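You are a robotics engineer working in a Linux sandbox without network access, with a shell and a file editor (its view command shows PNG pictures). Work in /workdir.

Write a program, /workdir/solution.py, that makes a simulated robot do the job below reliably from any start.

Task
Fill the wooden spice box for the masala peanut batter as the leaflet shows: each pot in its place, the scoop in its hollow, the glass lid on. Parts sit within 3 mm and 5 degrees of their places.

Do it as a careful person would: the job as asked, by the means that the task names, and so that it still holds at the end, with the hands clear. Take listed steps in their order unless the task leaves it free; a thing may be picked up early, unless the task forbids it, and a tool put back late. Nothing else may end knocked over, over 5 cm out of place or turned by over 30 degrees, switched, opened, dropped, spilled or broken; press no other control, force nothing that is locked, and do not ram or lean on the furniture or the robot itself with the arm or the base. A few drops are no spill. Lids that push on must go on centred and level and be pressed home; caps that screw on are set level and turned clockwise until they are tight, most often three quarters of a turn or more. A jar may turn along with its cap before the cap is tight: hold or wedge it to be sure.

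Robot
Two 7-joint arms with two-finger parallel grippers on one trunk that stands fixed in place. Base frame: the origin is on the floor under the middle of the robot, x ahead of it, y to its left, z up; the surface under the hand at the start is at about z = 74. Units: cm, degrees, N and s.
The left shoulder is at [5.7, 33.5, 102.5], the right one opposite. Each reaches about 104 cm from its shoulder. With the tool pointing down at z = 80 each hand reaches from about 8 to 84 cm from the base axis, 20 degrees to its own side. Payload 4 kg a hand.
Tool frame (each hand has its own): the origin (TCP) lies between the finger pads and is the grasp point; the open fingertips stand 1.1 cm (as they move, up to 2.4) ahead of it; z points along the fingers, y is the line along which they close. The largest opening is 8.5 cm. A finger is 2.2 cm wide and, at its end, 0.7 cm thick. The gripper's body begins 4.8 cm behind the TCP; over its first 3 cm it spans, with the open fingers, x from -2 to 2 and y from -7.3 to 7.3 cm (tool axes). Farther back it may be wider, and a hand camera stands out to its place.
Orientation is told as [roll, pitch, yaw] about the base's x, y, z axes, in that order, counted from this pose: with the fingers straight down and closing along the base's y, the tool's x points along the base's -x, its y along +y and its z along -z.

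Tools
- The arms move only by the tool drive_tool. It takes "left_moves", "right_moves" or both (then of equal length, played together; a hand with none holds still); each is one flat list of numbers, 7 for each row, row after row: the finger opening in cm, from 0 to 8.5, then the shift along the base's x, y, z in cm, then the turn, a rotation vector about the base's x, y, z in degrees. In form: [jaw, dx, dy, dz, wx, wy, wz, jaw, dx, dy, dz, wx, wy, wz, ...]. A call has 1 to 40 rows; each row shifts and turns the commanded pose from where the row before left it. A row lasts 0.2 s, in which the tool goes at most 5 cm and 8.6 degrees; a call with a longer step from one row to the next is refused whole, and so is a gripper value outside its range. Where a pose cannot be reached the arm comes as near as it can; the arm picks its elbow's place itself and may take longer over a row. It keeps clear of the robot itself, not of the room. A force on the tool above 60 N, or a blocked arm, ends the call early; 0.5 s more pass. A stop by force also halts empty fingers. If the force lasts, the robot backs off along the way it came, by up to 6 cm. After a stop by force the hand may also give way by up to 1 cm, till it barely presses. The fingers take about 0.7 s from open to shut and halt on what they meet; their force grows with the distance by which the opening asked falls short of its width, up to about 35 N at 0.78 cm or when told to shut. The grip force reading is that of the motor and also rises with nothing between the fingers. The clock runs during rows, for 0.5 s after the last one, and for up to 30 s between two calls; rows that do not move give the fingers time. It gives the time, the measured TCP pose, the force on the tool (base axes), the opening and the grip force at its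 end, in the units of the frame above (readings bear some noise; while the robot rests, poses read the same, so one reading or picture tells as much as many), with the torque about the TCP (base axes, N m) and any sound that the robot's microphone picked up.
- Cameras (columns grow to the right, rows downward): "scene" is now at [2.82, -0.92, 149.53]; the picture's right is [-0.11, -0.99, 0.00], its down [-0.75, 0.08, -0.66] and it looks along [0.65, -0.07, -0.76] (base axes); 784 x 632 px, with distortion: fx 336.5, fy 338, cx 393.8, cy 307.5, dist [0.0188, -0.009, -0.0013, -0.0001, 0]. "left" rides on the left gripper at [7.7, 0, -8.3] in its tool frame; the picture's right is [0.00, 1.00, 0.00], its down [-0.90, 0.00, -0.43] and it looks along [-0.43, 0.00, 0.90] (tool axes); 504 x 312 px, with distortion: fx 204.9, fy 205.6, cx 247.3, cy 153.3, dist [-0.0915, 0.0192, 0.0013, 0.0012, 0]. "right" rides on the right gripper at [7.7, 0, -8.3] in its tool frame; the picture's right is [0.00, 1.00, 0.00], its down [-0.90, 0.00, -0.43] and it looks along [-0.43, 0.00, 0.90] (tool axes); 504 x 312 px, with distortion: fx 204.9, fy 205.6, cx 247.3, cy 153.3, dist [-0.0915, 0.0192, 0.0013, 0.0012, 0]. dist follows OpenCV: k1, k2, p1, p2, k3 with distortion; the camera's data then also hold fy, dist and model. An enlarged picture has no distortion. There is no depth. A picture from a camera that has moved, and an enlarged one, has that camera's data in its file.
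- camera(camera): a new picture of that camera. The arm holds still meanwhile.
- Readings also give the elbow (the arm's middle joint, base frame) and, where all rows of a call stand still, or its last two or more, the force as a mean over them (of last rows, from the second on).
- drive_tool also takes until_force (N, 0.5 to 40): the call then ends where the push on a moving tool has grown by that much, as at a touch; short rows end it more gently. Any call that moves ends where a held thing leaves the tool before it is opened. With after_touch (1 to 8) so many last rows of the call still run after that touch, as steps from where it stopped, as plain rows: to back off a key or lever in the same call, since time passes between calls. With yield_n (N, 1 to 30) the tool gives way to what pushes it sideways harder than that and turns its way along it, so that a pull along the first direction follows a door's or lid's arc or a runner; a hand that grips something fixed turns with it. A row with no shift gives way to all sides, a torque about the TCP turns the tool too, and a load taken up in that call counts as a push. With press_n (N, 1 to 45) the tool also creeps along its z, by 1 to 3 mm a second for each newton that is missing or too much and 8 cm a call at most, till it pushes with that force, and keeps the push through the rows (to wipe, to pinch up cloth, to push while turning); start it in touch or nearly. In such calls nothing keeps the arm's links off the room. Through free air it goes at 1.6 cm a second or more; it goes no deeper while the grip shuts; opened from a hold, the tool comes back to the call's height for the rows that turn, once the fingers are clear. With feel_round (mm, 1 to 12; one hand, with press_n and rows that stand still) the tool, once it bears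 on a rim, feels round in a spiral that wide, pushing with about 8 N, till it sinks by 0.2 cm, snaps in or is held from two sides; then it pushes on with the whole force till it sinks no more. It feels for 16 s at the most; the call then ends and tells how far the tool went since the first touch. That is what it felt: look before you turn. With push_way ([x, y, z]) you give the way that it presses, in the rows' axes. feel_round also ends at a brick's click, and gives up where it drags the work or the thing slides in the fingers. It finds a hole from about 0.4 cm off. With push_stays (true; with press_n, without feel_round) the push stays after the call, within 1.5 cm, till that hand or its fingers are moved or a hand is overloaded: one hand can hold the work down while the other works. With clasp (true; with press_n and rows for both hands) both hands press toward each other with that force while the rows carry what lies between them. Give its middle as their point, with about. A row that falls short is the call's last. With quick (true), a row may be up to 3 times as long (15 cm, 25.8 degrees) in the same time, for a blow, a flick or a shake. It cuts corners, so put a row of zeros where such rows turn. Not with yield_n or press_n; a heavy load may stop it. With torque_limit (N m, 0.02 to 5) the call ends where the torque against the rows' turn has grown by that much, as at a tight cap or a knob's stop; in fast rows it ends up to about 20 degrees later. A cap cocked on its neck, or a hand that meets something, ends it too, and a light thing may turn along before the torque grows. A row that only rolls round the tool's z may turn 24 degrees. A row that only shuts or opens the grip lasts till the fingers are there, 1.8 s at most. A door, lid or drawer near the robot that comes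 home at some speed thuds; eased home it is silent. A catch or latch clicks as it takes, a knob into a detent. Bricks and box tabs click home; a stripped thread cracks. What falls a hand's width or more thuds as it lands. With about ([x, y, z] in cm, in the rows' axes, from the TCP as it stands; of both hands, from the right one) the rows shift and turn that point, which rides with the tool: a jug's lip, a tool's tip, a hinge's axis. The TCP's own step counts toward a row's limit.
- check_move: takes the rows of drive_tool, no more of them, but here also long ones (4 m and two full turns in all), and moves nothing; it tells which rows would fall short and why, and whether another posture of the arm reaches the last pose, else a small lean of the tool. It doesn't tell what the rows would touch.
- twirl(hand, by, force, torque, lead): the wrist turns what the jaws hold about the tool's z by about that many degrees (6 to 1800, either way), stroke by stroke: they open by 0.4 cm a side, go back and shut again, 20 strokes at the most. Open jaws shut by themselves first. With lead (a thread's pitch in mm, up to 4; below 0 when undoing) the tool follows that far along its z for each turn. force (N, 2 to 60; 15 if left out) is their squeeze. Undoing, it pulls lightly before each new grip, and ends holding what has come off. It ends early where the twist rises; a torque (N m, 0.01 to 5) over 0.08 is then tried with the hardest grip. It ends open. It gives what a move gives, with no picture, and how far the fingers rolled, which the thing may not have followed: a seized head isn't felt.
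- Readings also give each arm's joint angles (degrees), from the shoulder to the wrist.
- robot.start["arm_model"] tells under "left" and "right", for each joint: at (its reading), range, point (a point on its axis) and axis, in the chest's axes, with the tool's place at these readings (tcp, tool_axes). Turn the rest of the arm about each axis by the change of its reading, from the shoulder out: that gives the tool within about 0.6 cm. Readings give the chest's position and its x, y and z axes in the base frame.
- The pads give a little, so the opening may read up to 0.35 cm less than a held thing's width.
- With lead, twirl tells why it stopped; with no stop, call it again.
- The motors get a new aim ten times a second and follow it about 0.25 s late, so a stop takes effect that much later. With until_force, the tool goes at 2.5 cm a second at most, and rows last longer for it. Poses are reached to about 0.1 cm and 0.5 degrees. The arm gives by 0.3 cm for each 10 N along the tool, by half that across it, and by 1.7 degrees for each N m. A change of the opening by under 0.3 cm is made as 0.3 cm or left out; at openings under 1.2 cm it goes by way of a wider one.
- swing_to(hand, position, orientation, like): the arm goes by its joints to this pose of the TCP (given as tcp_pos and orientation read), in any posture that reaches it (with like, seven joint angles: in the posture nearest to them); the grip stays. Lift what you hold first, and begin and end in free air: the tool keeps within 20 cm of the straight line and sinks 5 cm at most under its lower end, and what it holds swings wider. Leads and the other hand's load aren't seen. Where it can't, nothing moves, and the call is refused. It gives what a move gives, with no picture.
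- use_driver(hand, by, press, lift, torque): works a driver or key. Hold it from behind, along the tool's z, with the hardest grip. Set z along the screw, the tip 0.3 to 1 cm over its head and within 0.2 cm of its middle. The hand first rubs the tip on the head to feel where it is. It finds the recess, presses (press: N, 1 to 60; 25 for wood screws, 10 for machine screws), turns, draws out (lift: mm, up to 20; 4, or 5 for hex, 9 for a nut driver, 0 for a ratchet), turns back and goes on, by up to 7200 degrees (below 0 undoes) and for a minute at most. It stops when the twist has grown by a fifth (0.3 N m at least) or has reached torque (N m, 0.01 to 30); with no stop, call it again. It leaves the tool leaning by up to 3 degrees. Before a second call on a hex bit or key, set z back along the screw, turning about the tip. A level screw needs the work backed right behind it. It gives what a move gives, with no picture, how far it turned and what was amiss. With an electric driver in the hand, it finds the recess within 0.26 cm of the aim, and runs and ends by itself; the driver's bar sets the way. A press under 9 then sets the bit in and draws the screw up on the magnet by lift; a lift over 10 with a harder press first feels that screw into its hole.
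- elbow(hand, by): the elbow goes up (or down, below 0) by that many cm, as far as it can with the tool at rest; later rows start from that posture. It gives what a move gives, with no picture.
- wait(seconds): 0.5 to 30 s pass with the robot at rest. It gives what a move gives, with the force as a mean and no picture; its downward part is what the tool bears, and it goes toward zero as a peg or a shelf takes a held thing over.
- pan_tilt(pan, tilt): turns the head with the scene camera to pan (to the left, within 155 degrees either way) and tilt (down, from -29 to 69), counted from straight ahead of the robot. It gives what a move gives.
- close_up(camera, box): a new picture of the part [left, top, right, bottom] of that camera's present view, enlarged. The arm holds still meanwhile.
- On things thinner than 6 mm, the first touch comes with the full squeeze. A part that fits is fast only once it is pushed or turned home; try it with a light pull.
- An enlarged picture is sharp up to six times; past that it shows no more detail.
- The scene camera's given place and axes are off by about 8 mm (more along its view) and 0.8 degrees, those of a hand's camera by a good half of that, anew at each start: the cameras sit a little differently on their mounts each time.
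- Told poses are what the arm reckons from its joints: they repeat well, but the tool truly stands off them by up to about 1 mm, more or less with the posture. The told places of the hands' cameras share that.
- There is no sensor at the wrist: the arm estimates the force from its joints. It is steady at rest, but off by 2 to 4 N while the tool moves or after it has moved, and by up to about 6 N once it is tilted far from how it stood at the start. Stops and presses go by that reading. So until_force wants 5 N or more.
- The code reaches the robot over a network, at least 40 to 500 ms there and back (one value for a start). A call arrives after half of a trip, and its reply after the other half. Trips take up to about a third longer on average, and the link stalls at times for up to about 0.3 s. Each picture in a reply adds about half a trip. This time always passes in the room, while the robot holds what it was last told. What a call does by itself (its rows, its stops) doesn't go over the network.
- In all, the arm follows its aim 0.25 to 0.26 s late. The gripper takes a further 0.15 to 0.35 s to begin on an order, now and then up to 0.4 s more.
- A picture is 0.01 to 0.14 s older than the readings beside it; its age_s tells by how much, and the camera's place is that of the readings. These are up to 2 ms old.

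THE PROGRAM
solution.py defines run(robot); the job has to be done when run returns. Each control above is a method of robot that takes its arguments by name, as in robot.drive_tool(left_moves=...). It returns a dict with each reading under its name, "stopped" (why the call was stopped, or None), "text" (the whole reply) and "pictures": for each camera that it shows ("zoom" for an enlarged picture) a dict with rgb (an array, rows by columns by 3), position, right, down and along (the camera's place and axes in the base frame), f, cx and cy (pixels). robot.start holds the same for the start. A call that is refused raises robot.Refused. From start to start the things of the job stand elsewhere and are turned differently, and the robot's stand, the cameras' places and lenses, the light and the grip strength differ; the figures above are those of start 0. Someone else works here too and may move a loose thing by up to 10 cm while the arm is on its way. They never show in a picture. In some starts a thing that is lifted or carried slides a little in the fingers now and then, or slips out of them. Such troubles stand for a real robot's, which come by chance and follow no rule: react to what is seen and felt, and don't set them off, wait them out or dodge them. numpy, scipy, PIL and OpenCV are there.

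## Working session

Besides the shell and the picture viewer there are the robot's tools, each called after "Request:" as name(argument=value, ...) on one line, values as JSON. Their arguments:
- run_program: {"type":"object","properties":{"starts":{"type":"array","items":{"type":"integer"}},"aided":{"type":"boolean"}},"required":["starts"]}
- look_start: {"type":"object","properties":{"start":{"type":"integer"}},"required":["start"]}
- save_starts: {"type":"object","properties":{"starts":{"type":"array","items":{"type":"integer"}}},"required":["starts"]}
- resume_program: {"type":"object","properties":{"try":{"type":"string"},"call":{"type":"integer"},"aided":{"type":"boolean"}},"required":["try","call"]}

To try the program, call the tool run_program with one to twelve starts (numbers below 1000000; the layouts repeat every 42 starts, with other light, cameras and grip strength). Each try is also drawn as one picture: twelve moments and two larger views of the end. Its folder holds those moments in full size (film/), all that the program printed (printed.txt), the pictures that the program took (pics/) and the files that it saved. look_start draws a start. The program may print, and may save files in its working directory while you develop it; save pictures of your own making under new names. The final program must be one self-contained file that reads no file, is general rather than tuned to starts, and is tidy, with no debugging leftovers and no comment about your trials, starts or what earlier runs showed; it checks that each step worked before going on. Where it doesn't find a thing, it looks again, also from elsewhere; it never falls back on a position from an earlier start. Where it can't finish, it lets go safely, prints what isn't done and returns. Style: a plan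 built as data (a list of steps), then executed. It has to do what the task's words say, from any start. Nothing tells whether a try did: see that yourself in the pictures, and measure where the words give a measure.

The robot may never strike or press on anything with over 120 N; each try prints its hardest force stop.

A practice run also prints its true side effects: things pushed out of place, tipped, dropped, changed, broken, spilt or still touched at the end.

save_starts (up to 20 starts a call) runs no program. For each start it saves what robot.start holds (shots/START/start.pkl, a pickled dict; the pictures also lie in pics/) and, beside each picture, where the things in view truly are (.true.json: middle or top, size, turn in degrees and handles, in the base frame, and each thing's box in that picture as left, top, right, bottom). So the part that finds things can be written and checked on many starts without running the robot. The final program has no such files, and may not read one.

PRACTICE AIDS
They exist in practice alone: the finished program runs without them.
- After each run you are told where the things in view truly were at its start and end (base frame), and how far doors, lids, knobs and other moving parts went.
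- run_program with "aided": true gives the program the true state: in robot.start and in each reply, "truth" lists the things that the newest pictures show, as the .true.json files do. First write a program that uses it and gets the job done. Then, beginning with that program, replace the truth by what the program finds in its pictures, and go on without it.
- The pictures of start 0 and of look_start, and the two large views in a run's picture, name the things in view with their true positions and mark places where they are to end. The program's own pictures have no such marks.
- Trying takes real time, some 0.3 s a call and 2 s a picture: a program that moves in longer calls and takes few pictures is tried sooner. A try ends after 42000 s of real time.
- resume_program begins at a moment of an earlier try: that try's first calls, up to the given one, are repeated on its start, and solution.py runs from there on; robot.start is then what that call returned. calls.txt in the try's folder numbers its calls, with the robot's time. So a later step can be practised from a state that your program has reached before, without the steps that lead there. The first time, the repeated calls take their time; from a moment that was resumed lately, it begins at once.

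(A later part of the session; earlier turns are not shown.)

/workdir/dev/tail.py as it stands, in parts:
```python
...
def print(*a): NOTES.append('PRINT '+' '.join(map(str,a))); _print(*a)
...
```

Request:
run_program(starts=[36,37,38,39,40,41])

```text
start 36: the program ran to its end; ended at 626 s after 339 calls; force stops 0; side effects: none; picture: runs/025_start36/film.png
truly, at the start (base frame, cm): wooden spice box middle [72.9, -14.4, 75.6], turned -91.0 degrees; red chilli pot middle [69.3, 33.9, 76.5], turned 108.0 degrees; white salt pot middle [77.2, 23.9, 77.3], turned -88.0 degrees; green mint pot middle [55.2, -21.0, 76.5], turned 116.0 degrees; blue cumin pot middle [71.0, 23.3, 77.3], turned -88.0 degrees; yellow turmeric pot middle [59.4, -62.4, 76.5], turned -173.0 degrees; black pepper pot middle [62.0, 19.1, 77.3], turned 41.0 degrees; pink rock salt pot middle [58.6, -42.1, 77.3], turned -167.0 degrees; purple carom pot middle [58.0, 5.9, 77.3], turned 162.0 degrees; orange chaat pot middle [71.5, 14.9, 77.3], turned -89.0 degrees; wooden scoop middle [76.7, 3.7, 75.6], turned -8.0 degrees; glass lid middle [74.1, -41.0, 78.0], turned 0.0 degrees; spice tray middle [68.5, 14.8, 74.7], turned -87.0 degrees; lid tray middle [69.7, -41.0, 74.7], turned -90.0 degrees
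truly, at the end (base frame, cm): wooden spice box middle [72.9, -14.4, 75.6], turned -91.0 degrees; red chilli pot middle [81.6, -7.7, 77.1], turned 179.0 degrees; white salt pot middle [81.5, -14.6, 77.1], turned 89.0 degrees; green mint pot middle [81.5, -21.3, 77.1], turned 179.0 degrees; blue cumin pot middle [74.9, -7.7, 77.1], turned -1.0 degrees; yellow turmeric pot middle [74.8, -14.5, 77.1], turned 179.0 degrees; black pepper pot middle [74.7, -21.2, 77.1], turned -1.0 degrees; pink rock salt pot middle [68.0, -7.6, 77.1], turned 179.0 degrees; purple carom pot middle [67.9, -14.3, 77.1], turned 178.0 degrees; orange chaat pot middle [67.9, -21.2, 77.1], turned -1.0 degrees; wooden scoop middle [63.4, -14.3, 77.4], turned -92.0 degrees; glass lid middle [73.0, -14.5, 79.2], turned 89.0 degrees; lid tray middle [69.7, -41.0, 74.7], turned -90.0 degrees
white: it has turned in the fingers
The spice box is filled and shut.

start 37: the program ran to its end; ended at 560 s after 310 calls; force stops 0; side effects: none; picture: runs/025_start37/film.png
truly, at the start (base frame, cm): wooden spice box middle [70.8, -13.2, 75.6], turned -93.0 degrees; red chilli pot middle [73.0, 22.1, 77.3], turned -86.0 degrees; white salt pot middle [73.3, 6.5, 77.3], turned 97.0 degrees; green mint pot middle [52.5, -24.6, 76.5], turned 130.0 degrees; blue cumin pot middle [59.6, 36.5, 76.5], turned -74.0 degrees; yellow turmeric pot middle [65.4, -62.4, 76.5], turned -154.0 degrees; black pepper pot middle [63.1, 18.0, 77.3], turned 145.0 degrees; pink rock salt pot middle [53.2, -16.1, 76.5], turned -80.0 degrees; purple carom pot middle [62.9, 6.1, 77.3], turned -89.0 degrees; orange chaat pot middle [71.2, 14.8, 77.3], turned -91.0 degrees; wooden scoop middle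 [56.4, 12.4, 75.6], turned -89.0 degrees; glass lid middle [74.1, -41.0, 78.0], turned 0.0 degrees; lid tray middle [69.7, -41.0, 74.7], turned -90.0 degrees; spice tray middle [68.2, 14.7, 74.7], turned -89.0 degrees
truly, at the end (base frame, cm): wooden spice box middle [70.8, -13.2, 75.6], turned -93.0 degrees; red chilli pot middle [79.8, -6.9, 77.1], turned -3.0 degrees; white salt pot middle [79.4, -13.7, 77.1], turned 87.0 degrees; green mint pot middle [79.1, -20.4, 77.1], turned 177.0 degrees; blue cumin pot middle [73.0, -6.6, 77.1], turned -3.0 degrees; yellow turmeric pot middle [72.7, -13.4, 77.1], turned 177.0 degrees; black pepper pot middle [72.3, -20.1, 77.1], turned 177.0 degrees; pink rock salt pot middle [66.2, -6.2, 77.1], turned -93.0 degrees; purple carom pot middle [65.9, -13.0, 77.1], turned -93.0 degrees; orange chaat pot middle [65.6, -19.7, 77.1], turned -3.0 degrees; wooden scoop middle [61.2, -12.8, 77.4], turned -93.0 degrees; glass lid middle [70.9, -13.2, 79.2], turned 87.0 degrees; lid tray middle [69.7, -41.0, 74.7], turned -90.0 degrees
white: it is not between the fingers
The spice box is filled and shut.

start 38: the program ran to its end; ended at 485 s after 283 calls; force stops 0; side effects: none; picture: runs/025_start38/film.png
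truly, at the start (base frame, cm): wooden spice box middle [72.5, -5.9, 75.6], turned -89.0 degrees; red chilli pot middle [72.0, 42.6, 76.5], turned 60.0 degrees; white salt pot middle [68.6, 28.5, 77.3], turned 71.0 degrees; green mint pot middle [53.5, -14.1, 76.5], turned 108.0 degrees; blue cumin pot middle [80.9, 23.1, 77.3], turned -92.0 degrees; yellow turmeric pot middle [57.1, -42.3, 77.3], turned -96.0 degrees; black pepper pot middle [65.2, 15.6, 77.3], turned 87.0 degrees; pink rock salt pot middle [57.5, -33.9, 77.3], turned -91.0 degrees; purple carom pot middle [55.4, -5.6, 76.5], turned -104.0 degrees; orange chaat pot middle [72.7, 21.0, 77.3], turned -92.0 degrees; wooden scoop middle [57.9, 19.0, 75.6], turned -90.0 degrees; glass lid middle [73.9, -34.8, 78.0], turned -3.0 degrees; spice tray middle [69.7, 21.0, 74.7], turned -90.0 degrees
truly, at the end (base frame, cm): wooden spice box middle [72.6, -5.9, 75.6], turned -89.0 degrees; red chilli pot middle [81.0, 1.0, 77.1], turned 1.0 degrees; white salt pot middle [81.1, -5.8, 77.1], turned 1.0 degrees; green mint pot middle [81.4, -12.5, 77.1], turned 1.0 degrees; blue cumin pot middle [74.3, 0.9, 77.1], turned -89.0 degrees; yellow turmeric pot middle [74.4, -5.9, 77.1], turned 1.0 degrees; black pepper pot middle [74.6, -12.6, 77.1], turned 91.0 degrees; pink rock salt pot middle [67.5, 0.8, 77.1], turned -89.0 degrees; purple carom pot middle [67.5, -5.9, 77.1], turned -90.0 degrees; orange chaat pot middle [67.8, -12.8, 77.1], turned 1.0 degrees; wooden scoop middle [63.0, -6.0, 77.4], turned -89.0 degrees; glass lid middle [72.6, -5.9, 79.2], turned 91.0 degrees; lid tray middle [69.5, -34.5, 74.7], turned -93.0 degrees
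The spice box is filled and shut.

start 39: the program ran to its end; ended at 551 s after 295 calls; force stops 0; side effects: none; picture: runs/025_start39/film.png
truly, at the start (base frame, cm): wooden spice box middle [71.7, -6.1, 75.6], turned -80.0 degrees; red chilli pot middle [61.7, 32.7, 77.3], turned 3.0 degrees; white salt pot middle [52.8, -0.6, 76.5], turned 164.0 degrees; green mint pot middle [57.7, -27.6, 77.3], turned -89.0 degrees; blue cumin pot middle [78.6, 31.5, 77.3], turned -141.0 degrees; yellow turmeric pot middle [61.8, -57.5, 76.5], turned -1.0 degrees; black pepper pot middle [68.1, 16.1, 77.3], turned -153.0 degrees; pink rock salt pot middle [57.7, -36.0, 77.3], turned -88.0 degrees; purple carom pot middle [79.4, 17.7, 77.3], turned -93.0 degrees; orange chaat pot middle [71.7, 24.4, 77.3], turned -87.0 degrees; wooden scoop middle [54.0, -13.2, 74.8], turned 80.0 degrees; glass lid middle [74.1, -36.0, 78.0], turned 0.0 degrees; spice tray middle [68.8, 24.1, 74.7], turned -85.0 degrees
truly, at the end (base frame, cm): wooden spice box middle [71.7, -6.1, 75.6], turned -80.0 degrees; red chilli pot middle [79.1, 2.1, 77.1], turned -80.0 degrees; white salt pot middle [80.3, -4.6, 77.1], turned -171.0 degrees; green mint pot middle [81.5, -11.3, 77.1], turned -170.0 degrees; blue cumin pot middle [72.4, 0.9, 77.1], turned -170.0 degrees; yellow turmeric pot middle [73.6, -5.8, 77.1], turned 10.0 degrees; black pepper pot middle [74.8, -12.4, 77.1], turned -170.0 degrees; pink rock salt pot middle [65.7, -0.3, 77.1], turned -80.0 degrees; purple carom pot middle [66.8, -7.0, 77.1], turned -80.0 degrees; orange chaat pot middle [68.1, -13.7, 77.1], turned -80.0 degrees; wooden scoop middle [62.4, -7.8, 77.4], turned -80.0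 degrees; glass lid middle [71.8, -6.1, 79.2], turned -80.0 degrees; lid tray middle [69.7, -36.0, 74.7], turned -90.0 degrees
The spice box is filled and shut.

start 40: the program ran to its end; ended at 460 s after 283 calls; force stops 0; side effects: none; picture: runs/025_start40/film.png
truly, at the start (base frame, cm): wooden spice box middle [72.3, 2.1, 75.6], turned -88.0 degrees; red chilli pot middle [61.3, 30.8, 77.3], turned -94.0 degrees; white salt pot middle [69.8, 22.4, 77.3], turned -87.0 degrees; green mint pot middle [53.9, -4.7, 76.5], turned -93.0 degrees; blue cumin pot middle [71.2, 56.4, 76.5], turned 81.0 degrees; yellow turmeric pot middle [54.5, -44.8, 76.5], turned 30.0 degrees; black pepper pot middle [54.4, 11.0, 76.5], turned -132.0 degrees; pink rock salt pot middle [58.2, -32.2, 77.3], turned 142.0 degrees; purple carom pot middle [78.9, 20.7, 77.3], turned 38.0 degrees; orange chaat pot middle [69.8, 30.8, 77.3], turned -92.0 degrees; wooden scoop middle [55.0, 28.8, 75.6], turned -90.0 degrees; glass lid middle [74.6, -26.9, 78.0], turned 1.0 degrees; lid tray middle [70.2, -26.9, 74.7], turned -89.0 degrees; spice tray middle [66.8, 30.8, 74.7], turned -90.0 degrees
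truly, at the end (base frame, cm): wooden spice box middle [72.3, 2.1, 75.6], turned -88.0 degrees; red chilli pot middle [80.7, 9.2, 77.1], turned -178.0 degrees; white salt pot middle [81.0, 2.4, 77.1], turned 2.0 degrees; green mint pot middle [81.2, -4.3, 77.1], turned -178.0 degrees; blue cumin pot middle [73.9, 8.9, 77.1], turned 92.0 degrees; yellow turmeric pot middle [74.1, 2.2, 77.1], turned 92.0 degrees; black pepper pot middle [74.4, -4.6, 77.1], turned -88.0 degrees; pink rock salt pot middle [67.1, 8.6, 77.1], turned 92.0 degrees; purple carom pot middle [67.3, 2.0, 77.1], turned 2.0 degrees; orange chaat pot middle [67.6, -4.8, 77.1], turned -88.0 degrees; wooden scoop middle [62.7, 1.8, 77.4], turned -88.0 degrees; glass lid middle [72.4, 2.1, 79.2], turned 92.0 degrees
The spice box is filled and shut.

start 41: the program ran to its end; ended at 521 s after 300 calls; force stops 0; side effects: none; picture: runs/025_start41/film.png
truly, at the start (base frame, cm): wooden spice box middle [72.1, -6.1, 75.6], turned -88.0 degrees; red chilli pot middle [53.9, 5.5, 76.5], turned 79.0 degrees; white salt pot middle [71.8, 33.6, 77.3], turned 95.0 degrees; green mint pot middle [53.2, -15.0, 76.5], turned 10.0 degrees; blue cumin pot middle [78.8, 33.5, 77.3], turned -12.0 degrees; yellow turmeric pot middle [57.7, -44.4, 77.3], turned -93.0 degrees; black pepper pot middle [59.1, 17.2, 77.3], turned 170.0 degrees; pink rock salt pot middle [57.3, -52.9, 76.5], turned -93.0 degrees; purple carom pot middle [53.3, -5.0, 76.5], turned -97.0 degrees; orange chaat pot middle [72.8, 24.2, 77.3], turned -94.0 degrees; wooden scoop middle [63.0, 25.4, 75.6], turned 7.0 degrees; glass lid middle [74.1, -36.0, 78.0], turned 0.0 degrees; spice tray middle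 [69.8, 24.3, 74.7], turned -92.0 degrees
truly, at the end (base frame, cm): wooden spice box middle [72.1, -6.1, 75.6], turned -88.0 degrees; red chilli pot middle [80.5, 1.0, 77.1], turned 92.0 degrees; white salt pot middle [80.8, -5.8, 77.1], turned -178.0 degrees; green mint pot middle [81.0, -12.5, 77.1], turned -88.0 degrees; blue cumin pot middle [73.7, 0.8, 77.1], turned 2.0 degrees; yellow turmeric pot middle [73.9, -6.0, 77.1], turned 2.0 degrees; black pepper pot middle [74.2, -12.9, 77.1], turned 92.0 degrees; pink rock salt pot middle [67.0, 0.6, 77.1], turned -88.0 degrees; purple carom pot middle [67.1, -6.2, 77.1], turned -89.0 degrees; orange chaat pot middle [67.4, -13.1, 77.1], turned 2.0 degrees; wooden scoop middle [62.5, -6.5, 77.4], turned -88.0 degrees; glass lid middle [72.2, -6.1, 79.2], turned -88.0 degrees; lid tray middle [69.7, -36.0, 74.7], turned -90.0 degrees
The spice box is filled and shut.
```

```bash
mkdir -p /workdir/dev && cat > /workdir/dev/check_end.py <<'E'
import re,sys,numpy as np
txt=open(sys.argv[1]).read()
order=["red","white","green","blue","yellow","black","pink","purple","orange"]
for blk in re.split(r'(?m)^start ',txt)[1:]:
    n=blk.split(':')[0]
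    line=[l for l in blk.splitlines() if l.startswith('truly, at the end')][0]
    T={m[0].strip():(np.array(eval(m[1])),float(m[2])) for m in re.findall(r'[:;] ([a-z ]+) middle (\[.*?\]), turned (-?[\d.]+)',line)}
    b,by=T['wooden spice box']; a=np.radians(by+90); R=np.array([[np.cos(a),-np.sin(a)],[np.sin(a),np.cos(a)]])
    worst=0;wy=0;zs=set()
    for i,c in enumerate(order):
        p,y=[v for k,v in T.items() if k.startswith(c)][0]
        w=b[:2]+R@[1.8+6.8*(1-i//3),6.8*(1-i%3)]
        worst=max(worst,np.linalg.norm(p[:2]-w)); wy=max(wy,abs((y-by+45)%90-45)); zs.add(p[2])
    s,sy=T['wooden scoop']; l,ly=T['glass lid']
    print(n,'pots %.2f %.0f'%(worst,wy),zs,'scoop %.2f %.0f'%(np.linalg.norm(s[:2]-b[:2]-R@[-9.6,0]),abs((sy-by+180)%360-180)),s[2],'lid %.2f %.0f'%(np.linalg.norm(l[:2]-b[:2]),abs((ly-by+90)%180-90)),l[2])
E
cat > /tmp/r25.txt <<'E'
start 36:
truly, at the end (base frame, cm): wooden spice box middle [72.9, -14.4, 75.6], turned -91.0 degrees; red chilli pot middle [81.6, -7.7, 77.1], turned 179.0 degrees; white salt pot middle [81.5, -14.6, 77.1], turned 89.0 degrees; green mint pot middle [81.5, -21.3, 77.1], turned 179.0 degrees; blue cumin pot middle [74.9, -7.7, 77.1], turned -1.0 degrees; yellow turmeric pot middle [74.8, -14.5, 77.1], turned 179.0 degrees; black pepper pot middle [74.7, -21.2, 77.1], turned -1.0 degrees; pink rock salt pot middle [68.0, -7.6, 77.1], turned 179.0 degrees; purple carom pot middle [67.9, -14.3, 77.1], turned 178.0 degrees; orange chaat pot middle [67.9, -21.2, 77.1], turned -1.0 degrees; wooden scoop middle [63.4, -14.3, 77.4], turned -92.0 degrees; glass lid middle [73.0, -14.5, 79.2], turned 89.0 degrees; lid tray middle [69.7, -41.0, 74.7], turned -90.0 degrees
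start 37:
truly, at the end (base frame, cm): wooden spice box middle [70.8, -13.2, 75.6], turned -93.0 degrees; red chilli pot middle [79.8, -6.9, 77.1], turned -3.0 degrees; white salt pot middle [79.4, -13.7, 77.1], turned 87.0 degrees; green mint pot middle [79.1, -20.4, 77.1], turned 177.0 degrees; blue cumin pot middle [73.0, -6.6, 77.1], turned -3.0 degrees; yellow turmeric pot middle [72.7, -13.4, 77.1], turned 177.0 degrees; black pepper pot middle [72.3, -20.1, 77.1], turned 177.0 degrees; pink rock salt pot middle [66.2, -6.2, 77.1], turned -93.0 degrees; purple carom pot middle [65.9, -13.0, 77.1], turned -93.0 degrees; orange chaat pot middle [65.6, -19.7, 77.1], turned -3.0 degrees; wooden scoop middle [61.2, -12.8, 77.4], turned -93.0 degrees; glass lid middle [70.9, -13.2, 79.2], turned 87.0 degrees; lid tray middle [69.7, -41.0, 74.7], turned -90.0 degrees
start 38:
truly, at the end (base frame, cm): wooden spice box middle [72.6, -5.9, 75.6], turned -89.0 degrees; red chilli pot middle [81.0, 1.0, 77.1], turned 1.0 degrees; white salt pot middle [81.1, -5.8, 77.1], turned 1.0 degrees; green mint pot middle [81.4, -12.5, 77.1], turned 1.0 degrees; blue cumin pot middle [74.3, 0.9, 77.1], turned -89.0 degrees; yellow turmeric pot middle [74.4, -5.9, 77.1], turned 1.0 degrees; black pepper pot middle [74.6, -12.6, 77.1], turned 91.0 degrees; pink rock salt pot middle [67.5, 0.8, 77.1], turned -89.0 degrees; purple carom pot middle [67.5, -5.9, 77.1], turned -90.0 degrees; orange chaat pot middle [67.8, -12.8, 77.1], turned 1.0 degrees; wooden scoop middle [63.0, -6.0, 77.4], turned -89.0 degrees; glass lid middle [72.6, -5.9, 79.2], turned 91.0 degrees; lid tray middle [69.5, -34.5, 74.7], turned -93.0 degrees
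start 39:
truly, at the end (base frame, cm): wooden spice box middle [71.7, -6.1, 75.6], turned -80.0 degrees; red chilli pot middle [79.1, 2.1, 77.1], turned -80.0 degrees; white salt pot middle [80.3, -4.6, 77.1], turned -171.0 degrees; green mint pot middle [81.5, -11.3, 77.1], turned -170.0 degrees; blue cumin pot middle [72.4, 0.9, 77.1], turned -170.0 degrees; yellow turmeric pot middle [73.6, -5.8, 77.1], turned 10.0 degrees; black pepper pot middle [74.8, -12.4, 77.1], turned -170.0 degrees; pink rock salt pot middle [65.7, -0.3, 77.1], turned -80.0 degrees; purple carom pot middle [66.8, -7.0, 77.1], turned -80.0 degrees; orange chaat pot middle [68.1, -13.7, 77.1], turned -80.0 degrees; wooden scoop middle [62.4, -7.8, 77.4], turned -80.0 degrees; glass lid middle [71.8, -6.1, 79.2], turned -80.0 degrees; lid tray middle [69.7, -36.0, 74.7], turned -90.0 degrees
start 40:
truly, at the end (base frame, cm): wooden spice box middle [72.3, 2.1, 75.6], turned -88.0 degrees; red chilli pot middle [80.7, 9.2, 77.1], turned -178.0 degrees; white salt pot middle [81.0, 2.4, 77.1], turned 2.0 degrees; green mint pot middle [81.2, -4.3, 77.1], turned -178.0 degrees; blue cumin pot middle [73.9, 8.9, 77.1], turned 92.0 degrees; yellow turmeric pot middle [74.1, 2.2, 77.1], turned 92.0 degrees; black pepper pot middle [74.4, -4.6, 77.1], turned -88.0 degrees; pink rock salt pot middle [67.1, 8.6, 77.1], turned 92.0 degrees; purple carom pot middle [67.3, 2.0, 77.1], turned 2.0 degrees; orange chaat pot middle [67.6, -4.8, 77.1], turned -88.0 degrees; wooden scoop middle [62.7, 1.8, 77.4], turned -88.0 degrees; glass lid middle [72.4, 2.1, 79.2], turned 92.0 degrees
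start 41:
truly, at the end (base frame, cm): wooden spice box middle [72.1, -6.1, 75.6], turned -88.0 degrees; red chilli pot middle [80.5, 1.0, 77.1], turned 92.0 degrees; white salt pot middle [80.8, -5.8, 77.1], turned -178.0 degrees; green mint pot middle [81.0, -12.5, 77.1], turned -88.0 degrees; blue cumin pot middle [73.7, 0.8, 77.1], turned 2.0 degrees; yellow turmeric pot middle [73.9, -6.0, 77.1], turned 2.0 degrees; black pepper pot middle [74.2, -12.9, 77.1], turned 92.0 degrees; pink rock salt pot middle [67.0, 0.6, 77.1], turned -88.0 degrees; purple carom pot middle [67.1, -6.2, 77.1], turned -89.0 degrees; orange chaat pot middle [67.4, -13.1, 77.1], turned 2.0 degrees; wooden scoop middle [62.5, -6.5, 77.4], turned -88.0 degrees; glass lid middle [72.2, -6.1, 79.2], turned -88.0 degrees; lid tray middle [69.7, -36.0, 74.7], turned -90.0 degrees
E
python /workdir/dev/check_end.py /tmp/r25.txt; ls /workdir/runs/025_start36; cp /workdir/solution.py /workdir/dev/final_v2.py
```

```text
36 pots 0.15 1 {np.float64(77.1)} scoop 0.12 1 77.4 lid 0.14 0 79.2
37 pots 0.15 0 {np.float64(77.1)} scoop 0.10 0 77.4 lid 0.10 0 79.2
38 pots 0.13 1 {np.float64(77.1)} scoop 0.07 0 77.4 lid 0.00 0 79.2
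39 pots 0.17 1 {np.float64(77.1)} scoop 0.16 0 77.4 lid 0.10 0 79.2
40 pots 0.13 0 {np.float64(77.1)} scoop 0.04 0 77.4 lid 0.10 0 79.2
41 pots 0.16 1 {np.float64(77.1)} scoop 0.07 0 77.4 lid 0.10 0 79.2
calls.txt
film
film.png
pics
printed.txt
solution.py
```

View /workdir/runs/025_start36/film.png

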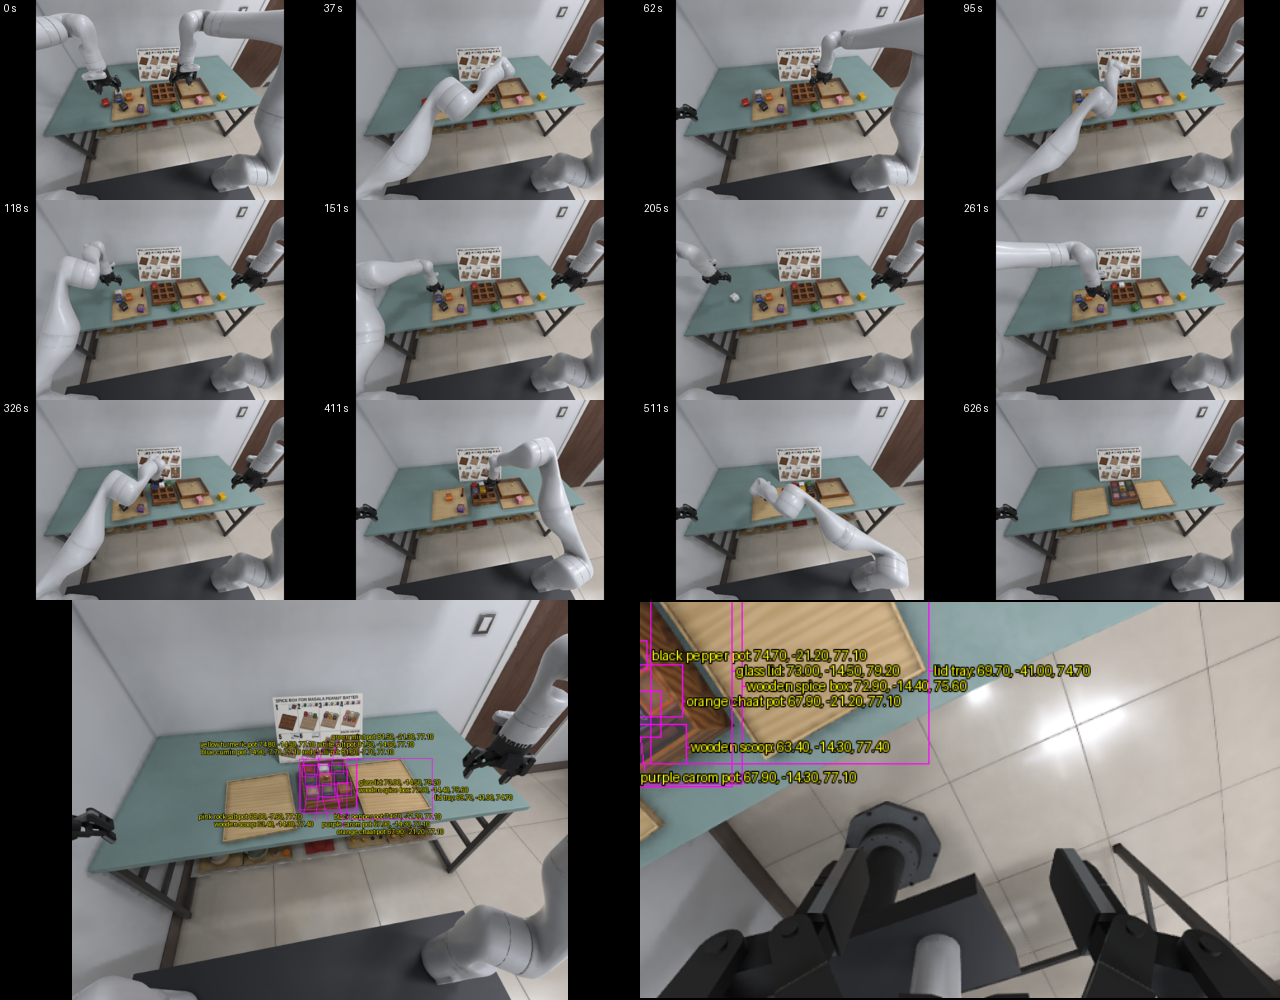

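```bash
cd /workdir/runs; ls 025_start36/pics | grep png | head -40 | tr '\n' ' '; echo; sed -n 1,3p 025_start36/calls.txt | cut -c1-250; awk 'NR>=50 && NR<=125' 025_start36/calls.txt | cut -c1-170
```

```text
000_left.png 000_right.png 000_scene.png 005_zoom.png 006_zoom.png 007_zoom.png 008_zoom.png 009_zoom.png 012_left.png 014_left.png 017_left.png 023_right.png 025_right.png 028_right.png 032_zoom.png 033_zoom.png 034_zoom.png 035_zoom.png 036_zoom.png 040_left.png 046_left.png 051_left.png 052_zoom.png 055_left.png 057_zoom.png 065_left.png 067_left.png 070_zoom.png 072_zoom.png 074_zoom.png 077_zoom.png 081_zoom.png 082_zoom.png 083_zoom.png 084_zoom.png 085_zoom.png 089_left.png 093_left.png 104_left.png 109_left.png 
1 8.6 s swing_to
2 16.6 s swing_to
3 16.8 s close_up
50 112.1 s camera
51 115.5 s drive_tool
52 115.8 s camera
53 118.0 s drive_tool
54 118.3 s close_up
55 120.4 s drive_tool
56 120.6 s close_up
57 122.7 s drive_tool
58 123.0 s close_up
59 125.1 s drive_tool
60 125.4 s close_up
61 130.7 s drive_tool
62 135.0 s swing_to
63 135.3 s close_up
64 135.6 s close_up
65 136.0 s close_up
66 136.4 s close_up
67 136.8 s close_up
68 138.7 s check_move
69 142.7 s drive_tool
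70 142.9 s camera
71 143.8 s check_move
72 144.9 s drive_tool
73 148.9 s drive_tool
74 149.1 s camera
75 151.3 s drive_tool
76 153.6 s drive_tool
77 156.5 s drive_tool
78 161.8 s drive_tool
79 163.4 s drive_tool
80 165.6 s drive_tool
81 165.9 s check_move
82 170.0 s drive_tool
83 170.3 s camera
84 170.8 s check_move
85 172.0 s drive_tool
86 175.9 s drive_tool
87 176.2 s camera
88 178.3 s drive_tool
89 180.7 s drive_tool
90 186.2 s drive_tool
91 186.5 s camera
92 186.9 s close_up
93 192.9 s drive_tool
94 197.9 s drive_tool
95 199.7 s drive_tool
96 201.8 s drive_tool
97 204.8 s drive_tool
98 205.1 s camera
99 207.4 s drive_tool
100 207.7 s close_up
101 209.8 s drive_tool
102 210.1 s close_up
103 212.2 s drive_tool
104 212.5 s close_up
105 214.6 s drive_tool
106 214.9 s close_up
107 219.6 s check_move
108 222.6 s drive_tool
109 222.8 s camera
110 223.3 s check_move
111 224.5 s drive_tool
112 228.4 s drive_tool
113 228.7 s camera
114 230.9 s drive_tool
115 233.2 s drive_tool
116 238.7 s drive_tool
117 238.9 s camera
118 239.3 s close_up
119 240.9 s drive_tool
120 243.7 s drive_tool
121 243.9 s camera
122 244.3 s close_up
123 246.0 s drive_tool
124 249.9 s drive_tool
125 252.2 s drive_tool
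```

Request:
run_program(starts=[170,183,196,209,222,235])

```text
start 170: the program ran to its end; ended at 654 s after 358 calls; force stops 0; side effects: none; picture: runs/026_start170/film.png
truly, at the start (base frame, cm): wooden spice box middle [72.1, -18.4, 75.6], turned -89.0 degrees; red chilli pot middle [63.9, 7.3, 77.3], turned -174.0 degrees; white salt pot middle [54.9, -19.3, 76.5], turned -84.0 degrees; green mint pot middle [57.7, -43.6, 77.3], turned 42.0 degrees; blue cumin pot middle [60.1, 20.9, 77.3], turned -177.0 degrees; yellow turmeric pot middle [57.4, -54.5, 77.3], turned -95.0 degrees; black pepper pot middle [71.7, 37.3, 76.5], turned 42.0 degrees; pink rock salt pot middle [54.9, -27.3, 76.5], turned 97.0 degrees; purple carom pot middle [78.2, 21.2, 77.3], turned -60.0 degrees; orange chaat pot middle [72.7, 11.0, 77.3], turned -92.0 degrees; wooden scoop middle [58.1, 2.9, 75.6], turned -90.0 degrees; glass lid middle [74.0, -46.5, 78.0], turned -2.0 degrees; spice tray middle [69.7, 11.0, 74.7], turned -90.0 degrees; lid tray middle [69.6, -46.4, 74.7], turned -92.0 degrees
truly, at the end (base frame, cm): wooden spice box middle [72.1, -18.4, 75.6], turned -89.0 degrees; red chilli pot middle [80.5, -11.4, 77.1], turned -178.0 degrees; white salt pot middle [80.7, -18.2, 77.1], turned -179.0 degrees; green mint pot middle [80.9, -25.0, 77.1], turned 1.0 degrees; blue cumin pot middle [73.8, -11.6, 77.1], turned -178.0 degrees; yellow turmeric pot middle [73.9, -18.3, 77.1], turned -88.0 degrees; black pepper pot middle [74.1, -25.1, 77.1], turned -89.0 degrees; pink rock salt pot middle [66.9, -11.7, 77.1], turned 91.0 degrees; purple carom pot middle [67.1, -18.5, 77.1], turned -88.0 degrees; orange chaat pot middle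 [67.3, -25.3, 77.1], turned 1.0 degrees; wooden scoop middle [62.5, -18.6, 77.4], turned -88.0 degrees; glass lid middle [72.1, -18.4, 79.2], turned -89.0 degrees; lid tray middle [69.6, -46.4, 74.7], turned -92.0 degrees
black: the fingers met something on the way down
black: the fingers met something on the way down
The spice box is filled and shut.

start 183: the program ran to its end; ended at 515 s after 296 calls; force stops 0; side effects: none; picture: runs/026_start183/film.png
truly, at the start (base frame, cm): wooden spice box middle [71.7, -12.5, 75.6], turned -90.0 degrees; red chilli pot middle [73.6, 5.0, 77.3], turned -79.0 degrees; white salt pot middle [81.3, 45.7, 76.5], turned -114.0 degrees; green mint pot middle [69.4, -63.7, 76.5], turned 117.0 degrees; blue cumin pot middle [78.4, 23.4, 77.3], turned 77.0 degrees; yellow turmeric pot middle [57.8, -41.5, 77.3], turned -100.0 degrees; black pepper pot middle [65.6, 25.9, 77.3], turned 99.0 degrees; pink rock salt pot middle [52.3, -21.2, 76.5], turned -66.0 degrees; purple carom pot middle [54.4, -7.5, 76.5], turned 108.0 degrees; orange chaat pot middle [70.6, 15.4, 77.3], turned -94.0 degrees; wooden scoop middle [55.8, 13.9, 75.6], turned -92.0 degrees; glass lid middle [74.1, -39.0, 78.0], turned 0.0 degrees; lid tray middle [69.7, -39.0, 74.7], turned -90.0 degrees; spice tray middle [67.6, 15.5, 74.7], turned -92.0 degrees
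truly, at the end (base frame, cm): wooden spice box middle [71.7, -12.5, 75.6], turned -90.0 degrees; red chilli pot middle [80.4, -5.7, 77.1], turned -90.0 degrees; white salt pot middle [80.3, -12.5, 77.1], turned 179.0 degrees; green mint pot middle [80.4, -19.3, 77.1], turned 90.0 degrees; blue cumin pot middle [73.6, -5.7, 77.1], turned 90.0 degrees; yellow turmeric pot middle [73.5, -12.5, 77.1], turned 180.0 degrees; black pepper pot middle [73.6, -19.3, 77.1], turned 180.0 degrees; pink rock salt pot middle [66.7, -5.7, 77.1], turned -90.0 degrees; purple carom pot middle [66.8, -12.4, 77.1], turned 90.0 degrees; orange chaat pot middle [66.8, -19.4, 77.1], turned 0.0 degrees; wooden scoop middle [62.2, -12.5, 77.4], turned -90.0 degrees; glass lid middle [71.7, -12.5, 79.2], turned 90.0 degrees; lid tray middle [69.7, -39.0, 74.7], turned -90.0 degrees
The spice box is filled and shut.

start 196: the program ran to its end; ended at 530 s after 312 calls; force stops 0; side effects: none; picture: runs/026_start196/film.png
truly, at the start (base frame, cm): wooden spice box middle [73.3, -9.0, 75.6], turned -87.0 degrees; red chilli pot middle [62.2, 17.0, 77.3], turned -24.0 degrees; white salt pot middle [75.4, 10.8, 77.3], turned -83.0 degrees; green mint pot middle [57.7, -27.6, 77.3], turned -89.0 degrees; blue cumin pot middle [76.3, 27.2, 77.3], turned 63.0 degrees; yellow turmeric pot middle [57.7, -44.4, 77.3], turned -93.0 degrees; black pepper pot middle [78.4, 45.0, 76.5], turned 35.0 degrees; pink rock salt pot middle [57.7, -36.0, 77.3], turned -88.0 degrees; purple carom pot middle [60.5, 29.0, 77.3], turned -107.0 degrees; orange chaat pot middle [70.6, 19.8, 77.3], turned -90.0 degrees; wooden scoop middle [55.9, 17.2, 75.6], turned -88.0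 degrees; glass lid middle [74.1, -36.0, 78.0], turned 0.0 degrees; spice tray middle [67.6, 19.7, 74.7], turned -88.0 degrees
truly, at the end (base frame, cm): wooden spice box middle [73.3, -9.0, 75.6], turned -87.0 degrees; red chilli pot middle [81.5, -1.7, 77.1], turned -86.0 degrees; white salt pot middle [81.9, -8.4, 77.1], turned -87.0 degrees; green mint pot middle [82.4, -15.2, 77.1], turned -177.0 degrees; blue cumin pot middle [74.8, -2.2, 77.1], turned 94.0 degrees; yellow turmeric pot middle [75.2, -8.9, 77.1], turned 4.0 degrees; black pepper pot middle [75.6, -15.7, 77.1], turned 4.0 degrees; pink rock salt pot middle [68.0, -2.5, 77.1], turned 3.0 degrees; purple carom pot middle [68.3, -9.3, 77.1], turned -177.0 degrees; orange chaat pot middle [68.8, -16.1, 77.1], turned -86.0 degrees; wooden scoop middle [63.8, -9.6, 77.4], turned -87.0 degrees; glass lid middle [73.3, -9.0, 79.2], turned -87.0 degrees; lid tray middle [69.7, -36.0, 74.7], turned -90.0 degrees
black: it has turned in the fingers
The spice box is filled and shut.

start 209: the program ran to its end; ended at 689 s after 380 calls; force stops 0; side effects: none; picture: runs/026_start209/film.png
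truly, at the start (base frame, cm): wooden spice box middle [72.1, -6.1, 75.6], turned -88.0 degrees; red chilli pot middle [53.9, 5.5, 76.5], turned 79.0 degrees; white salt pot middle [71.8, 33.6, 77.3], turned 95.0 degrees; green mint pot middle [53.2, -15.0, 76.5], turned 10.0 degrees; blue cumin pot middle [78.8, 33.5, 77.3], turned -12.0 degrees; yellow turmeric pot middle [57.7, -44.4, 77.3], turned -93.0 degrees; black pepper pot middle [59.1, 17.2, 77.3], turned 170.0 degrees; pink rock salt pot middle [57.3, -52.9, 76.5], turned -93.0 degrees; purple carom pot middle [53.3, -5.0, 76.5], turned -97.0 degrees; orange chaat pot middle [72.8, 24.2, 77.3], turned -94.0 degrees; wooden scoop middle [63.0, 25.4, 75.6], turned 7.0 degrees; glass lid middle [74.1, -36.0, 78.0], turned 0.0 degrees; spice tray middle [69.8, 24.3, 74.7], turned -92.0 degrees
truly, at the end (base frame, cm): wooden spice box middle [72.1, -6.1, 75.6], turned -88.0 degrees; red chilli pot middle [80.6, 0.9, 77.1], turned 92.0 degrees; white salt pot middle [80.7, -5.9, 77.1], turned -178.0 degrees; green mint pot middle [80.9, -12.7, 77.1], turned -89.0 degrees; blue cumin pot middle [73.7, 0.8, 77.1], turned 2.0 degrees; yellow turmeric pot middle [74.0, -6.0, 77.1], turned 1.0 degrees; black pepper pot middle [74.2, -12.8, 77.1], turned -178.0 degrees; pink rock salt pot middle [66.8, 0.6, 77.1], turned -88.0 degrees; purple carom pot middle [67.1, -6.2, 77.1], turned -89.0 degrees; orange chaat pot middle [67.3, -13.0, 77.1], turned 2.0 degrees; wooden scoop middle [62.5, -6.4, 77.4], turned -88.0 degrees; glass lid middle [72.1, -6.1, 79.2], turned -89.0 degrees; lid tray middle [69.7, -36.0, 74.7], turned -90.0 degrees
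white: it has turned in the fingers
purple: the right arm did not get where it was sent (stopped in row 5 (right hand): the held thing left the tool; the commanded pose is now the measured one)
The spice box is filled and shut.

start 222: the program ran to its end; ended at 582 s after 311 calls; force stops 0; side effects: none; picture: runs/026_start222/film.png
truly, at the start (base frame, cm): wooden spice box middle [70.8, -9.6, 75.6], turned -90.0 degrees; red chilli pot middle [80.0, 13.8, 77.3], turned 144.0 degrees; white salt pot middle [80.2, 22.1, 77.3], turned -45.0 degrees; green mint pot middle [58.1, -27.5, 77.3], turned -89.0 degrees; blue cumin pot middle [73.6, 38.5, 76.5], turned 37.0 degrees; yellow turmeric pot middle [58.0, -44.3, 77.3], turned -93.0 degrees; black pepper pot middle [64.6, 27.8, 77.3], turned 15.0 degrees; pink rock salt pot middle [58.0, -35.9, 77.3], turned -88.0 degrees; purple carom pot middle [52.3, 0.9, 76.5], turned 152.0 degrees; orange chaat pot middle [72.7, 21.0, 77.3], turned -92.0 degrees; wooden scoop middle [56.6, 13.8, 75.6], turned 107.0 degrees; glass lid middle [74.4, -36.0, 78.0], turned 0.0 degrees; spice tray middle [69.7, 21.0, 74.7], turned -90.0 degrees
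truly, at the end (base frame, cm): wooden spice box middle [70.8, -9.6, 75.6], turned -90.0 degrees; red chilli pot middle [79.4, -2.8, 77.1], turned -180.0 degrees; white salt pot middle [79.4, -9.5, 77.1], turned -180.0 degrees; green mint pot middle [79.4, -16.3, 77.1], turned -180.0 degrees; blue cumin pot middle [72.6, -2.8, 77.1], turned 0.0 degrees; yellow turmeric pot middle [72.6, -9.5, 77.1], turned -90.0 degrees; black pepper pot middle [72.6, -16.3, 77.1], turned -90.0 degrees; pink rock salt pot middle [65.8, -2.8, 77.1], turned -90.0 degrees; purple carom pot middle [65.9, -9.5, 77.1], turned 180.0 degrees; orange chaat pot middle [65.8, -16.3, 77.1], turned 0.0 degrees; wooden scoop middle [61.2, -9.6, 77.4], turned -90.0 degrees; glass lid middle [70.7, -9.6, 79.2], turned -90.0 degrees; lid tray middle [70.0, -35.9, 74.7], turned -90.0 degrees
white: it has turned in the fingers
The spice box is filled and shut.

start 235: the program ran to its end; ended at 542 s after 300 calls; force stops 0; side effects: none; picture: runs/026_start235/film.png
truly, at the start (base frame, cm): wooden spice box middle [72.1, -18.4, 75.6], turned -92.0 degrees; red chilli pot middle [77.4, 7.2, 77.3], turned -6.0 degrees; white salt pot middle [70.9, 1.2, 77.3], turned -90.0 degrees; green mint pot middle [53.9, -21.3, 76.5], turned 120.0 degrees; blue cumin pot middle [73.6, 16.4, 77.3], turned -166.0 degrees; yellow turmeric pot middle [62.0, -63.6, 76.5], turned -67.0 degrees; black pepper pot middle [64.9, 17.3, 77.3], turned 173.0 degrees; pink rock salt pot middle [57.6, -46.6, 77.3], turned -87.0 degrees; purple carom pot middle [56.3, 1.1, 77.3], turned 127.0 degrees; orange chaat pot middle [71.2, 9.6, 77.3], turned -95.0 degrees; wooden scoop middle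 [70.3, 34.4, 74.8], turned 58.0 degrees; glass lid middle [74.0, -46.2, 78.0], turned 1.0 degrees; spice tray middle [68.2, 9.7, 74.7], turned -93.0 degrees
truly, at the end (base frame, cm): wooden spice box middle [72.1, -18.4, 75.6], turned -92.0 degrees; red chilli pot middle [81.0, -11.8, 77.1], turned -2.0 degrees; white salt pot middle [80.7, -18.6, 77.1], turned -92.0 degrees; green mint pot middle [80.5, -25.4, 77.1], turned -1.0 degrees; blue cumin pot middle [74.1, -11.7, 77.1], turned -92.0 degrees; yellow turmeric pot middle [73.9, -18.4, 77.1], turned -92.0 degrees; black pepper pot middle [73.7, -25.3, 77.1], turned 178.0 degrees; pink rock salt pot middle [67.3, -11.5, 77.1], turned -92.0 degrees; purple carom pot middle [67.1, -18.2, 77.1], turned 88.0 degrees; orange chaat pot middle [66.9, -25.0, 77.1], turned -2.0 degrees; wooden scoop middle [62.5, -18.2, 77.4], turned -92.0 degrees; glass lid middle [72.1, -18.3, 79.2], turned 88.0 degrees; lid tray middle [69.6, -46.3, 74.7], turned -89.0 degrees
green: the fingers met something on the way down
The spice box is filled and shut.
```

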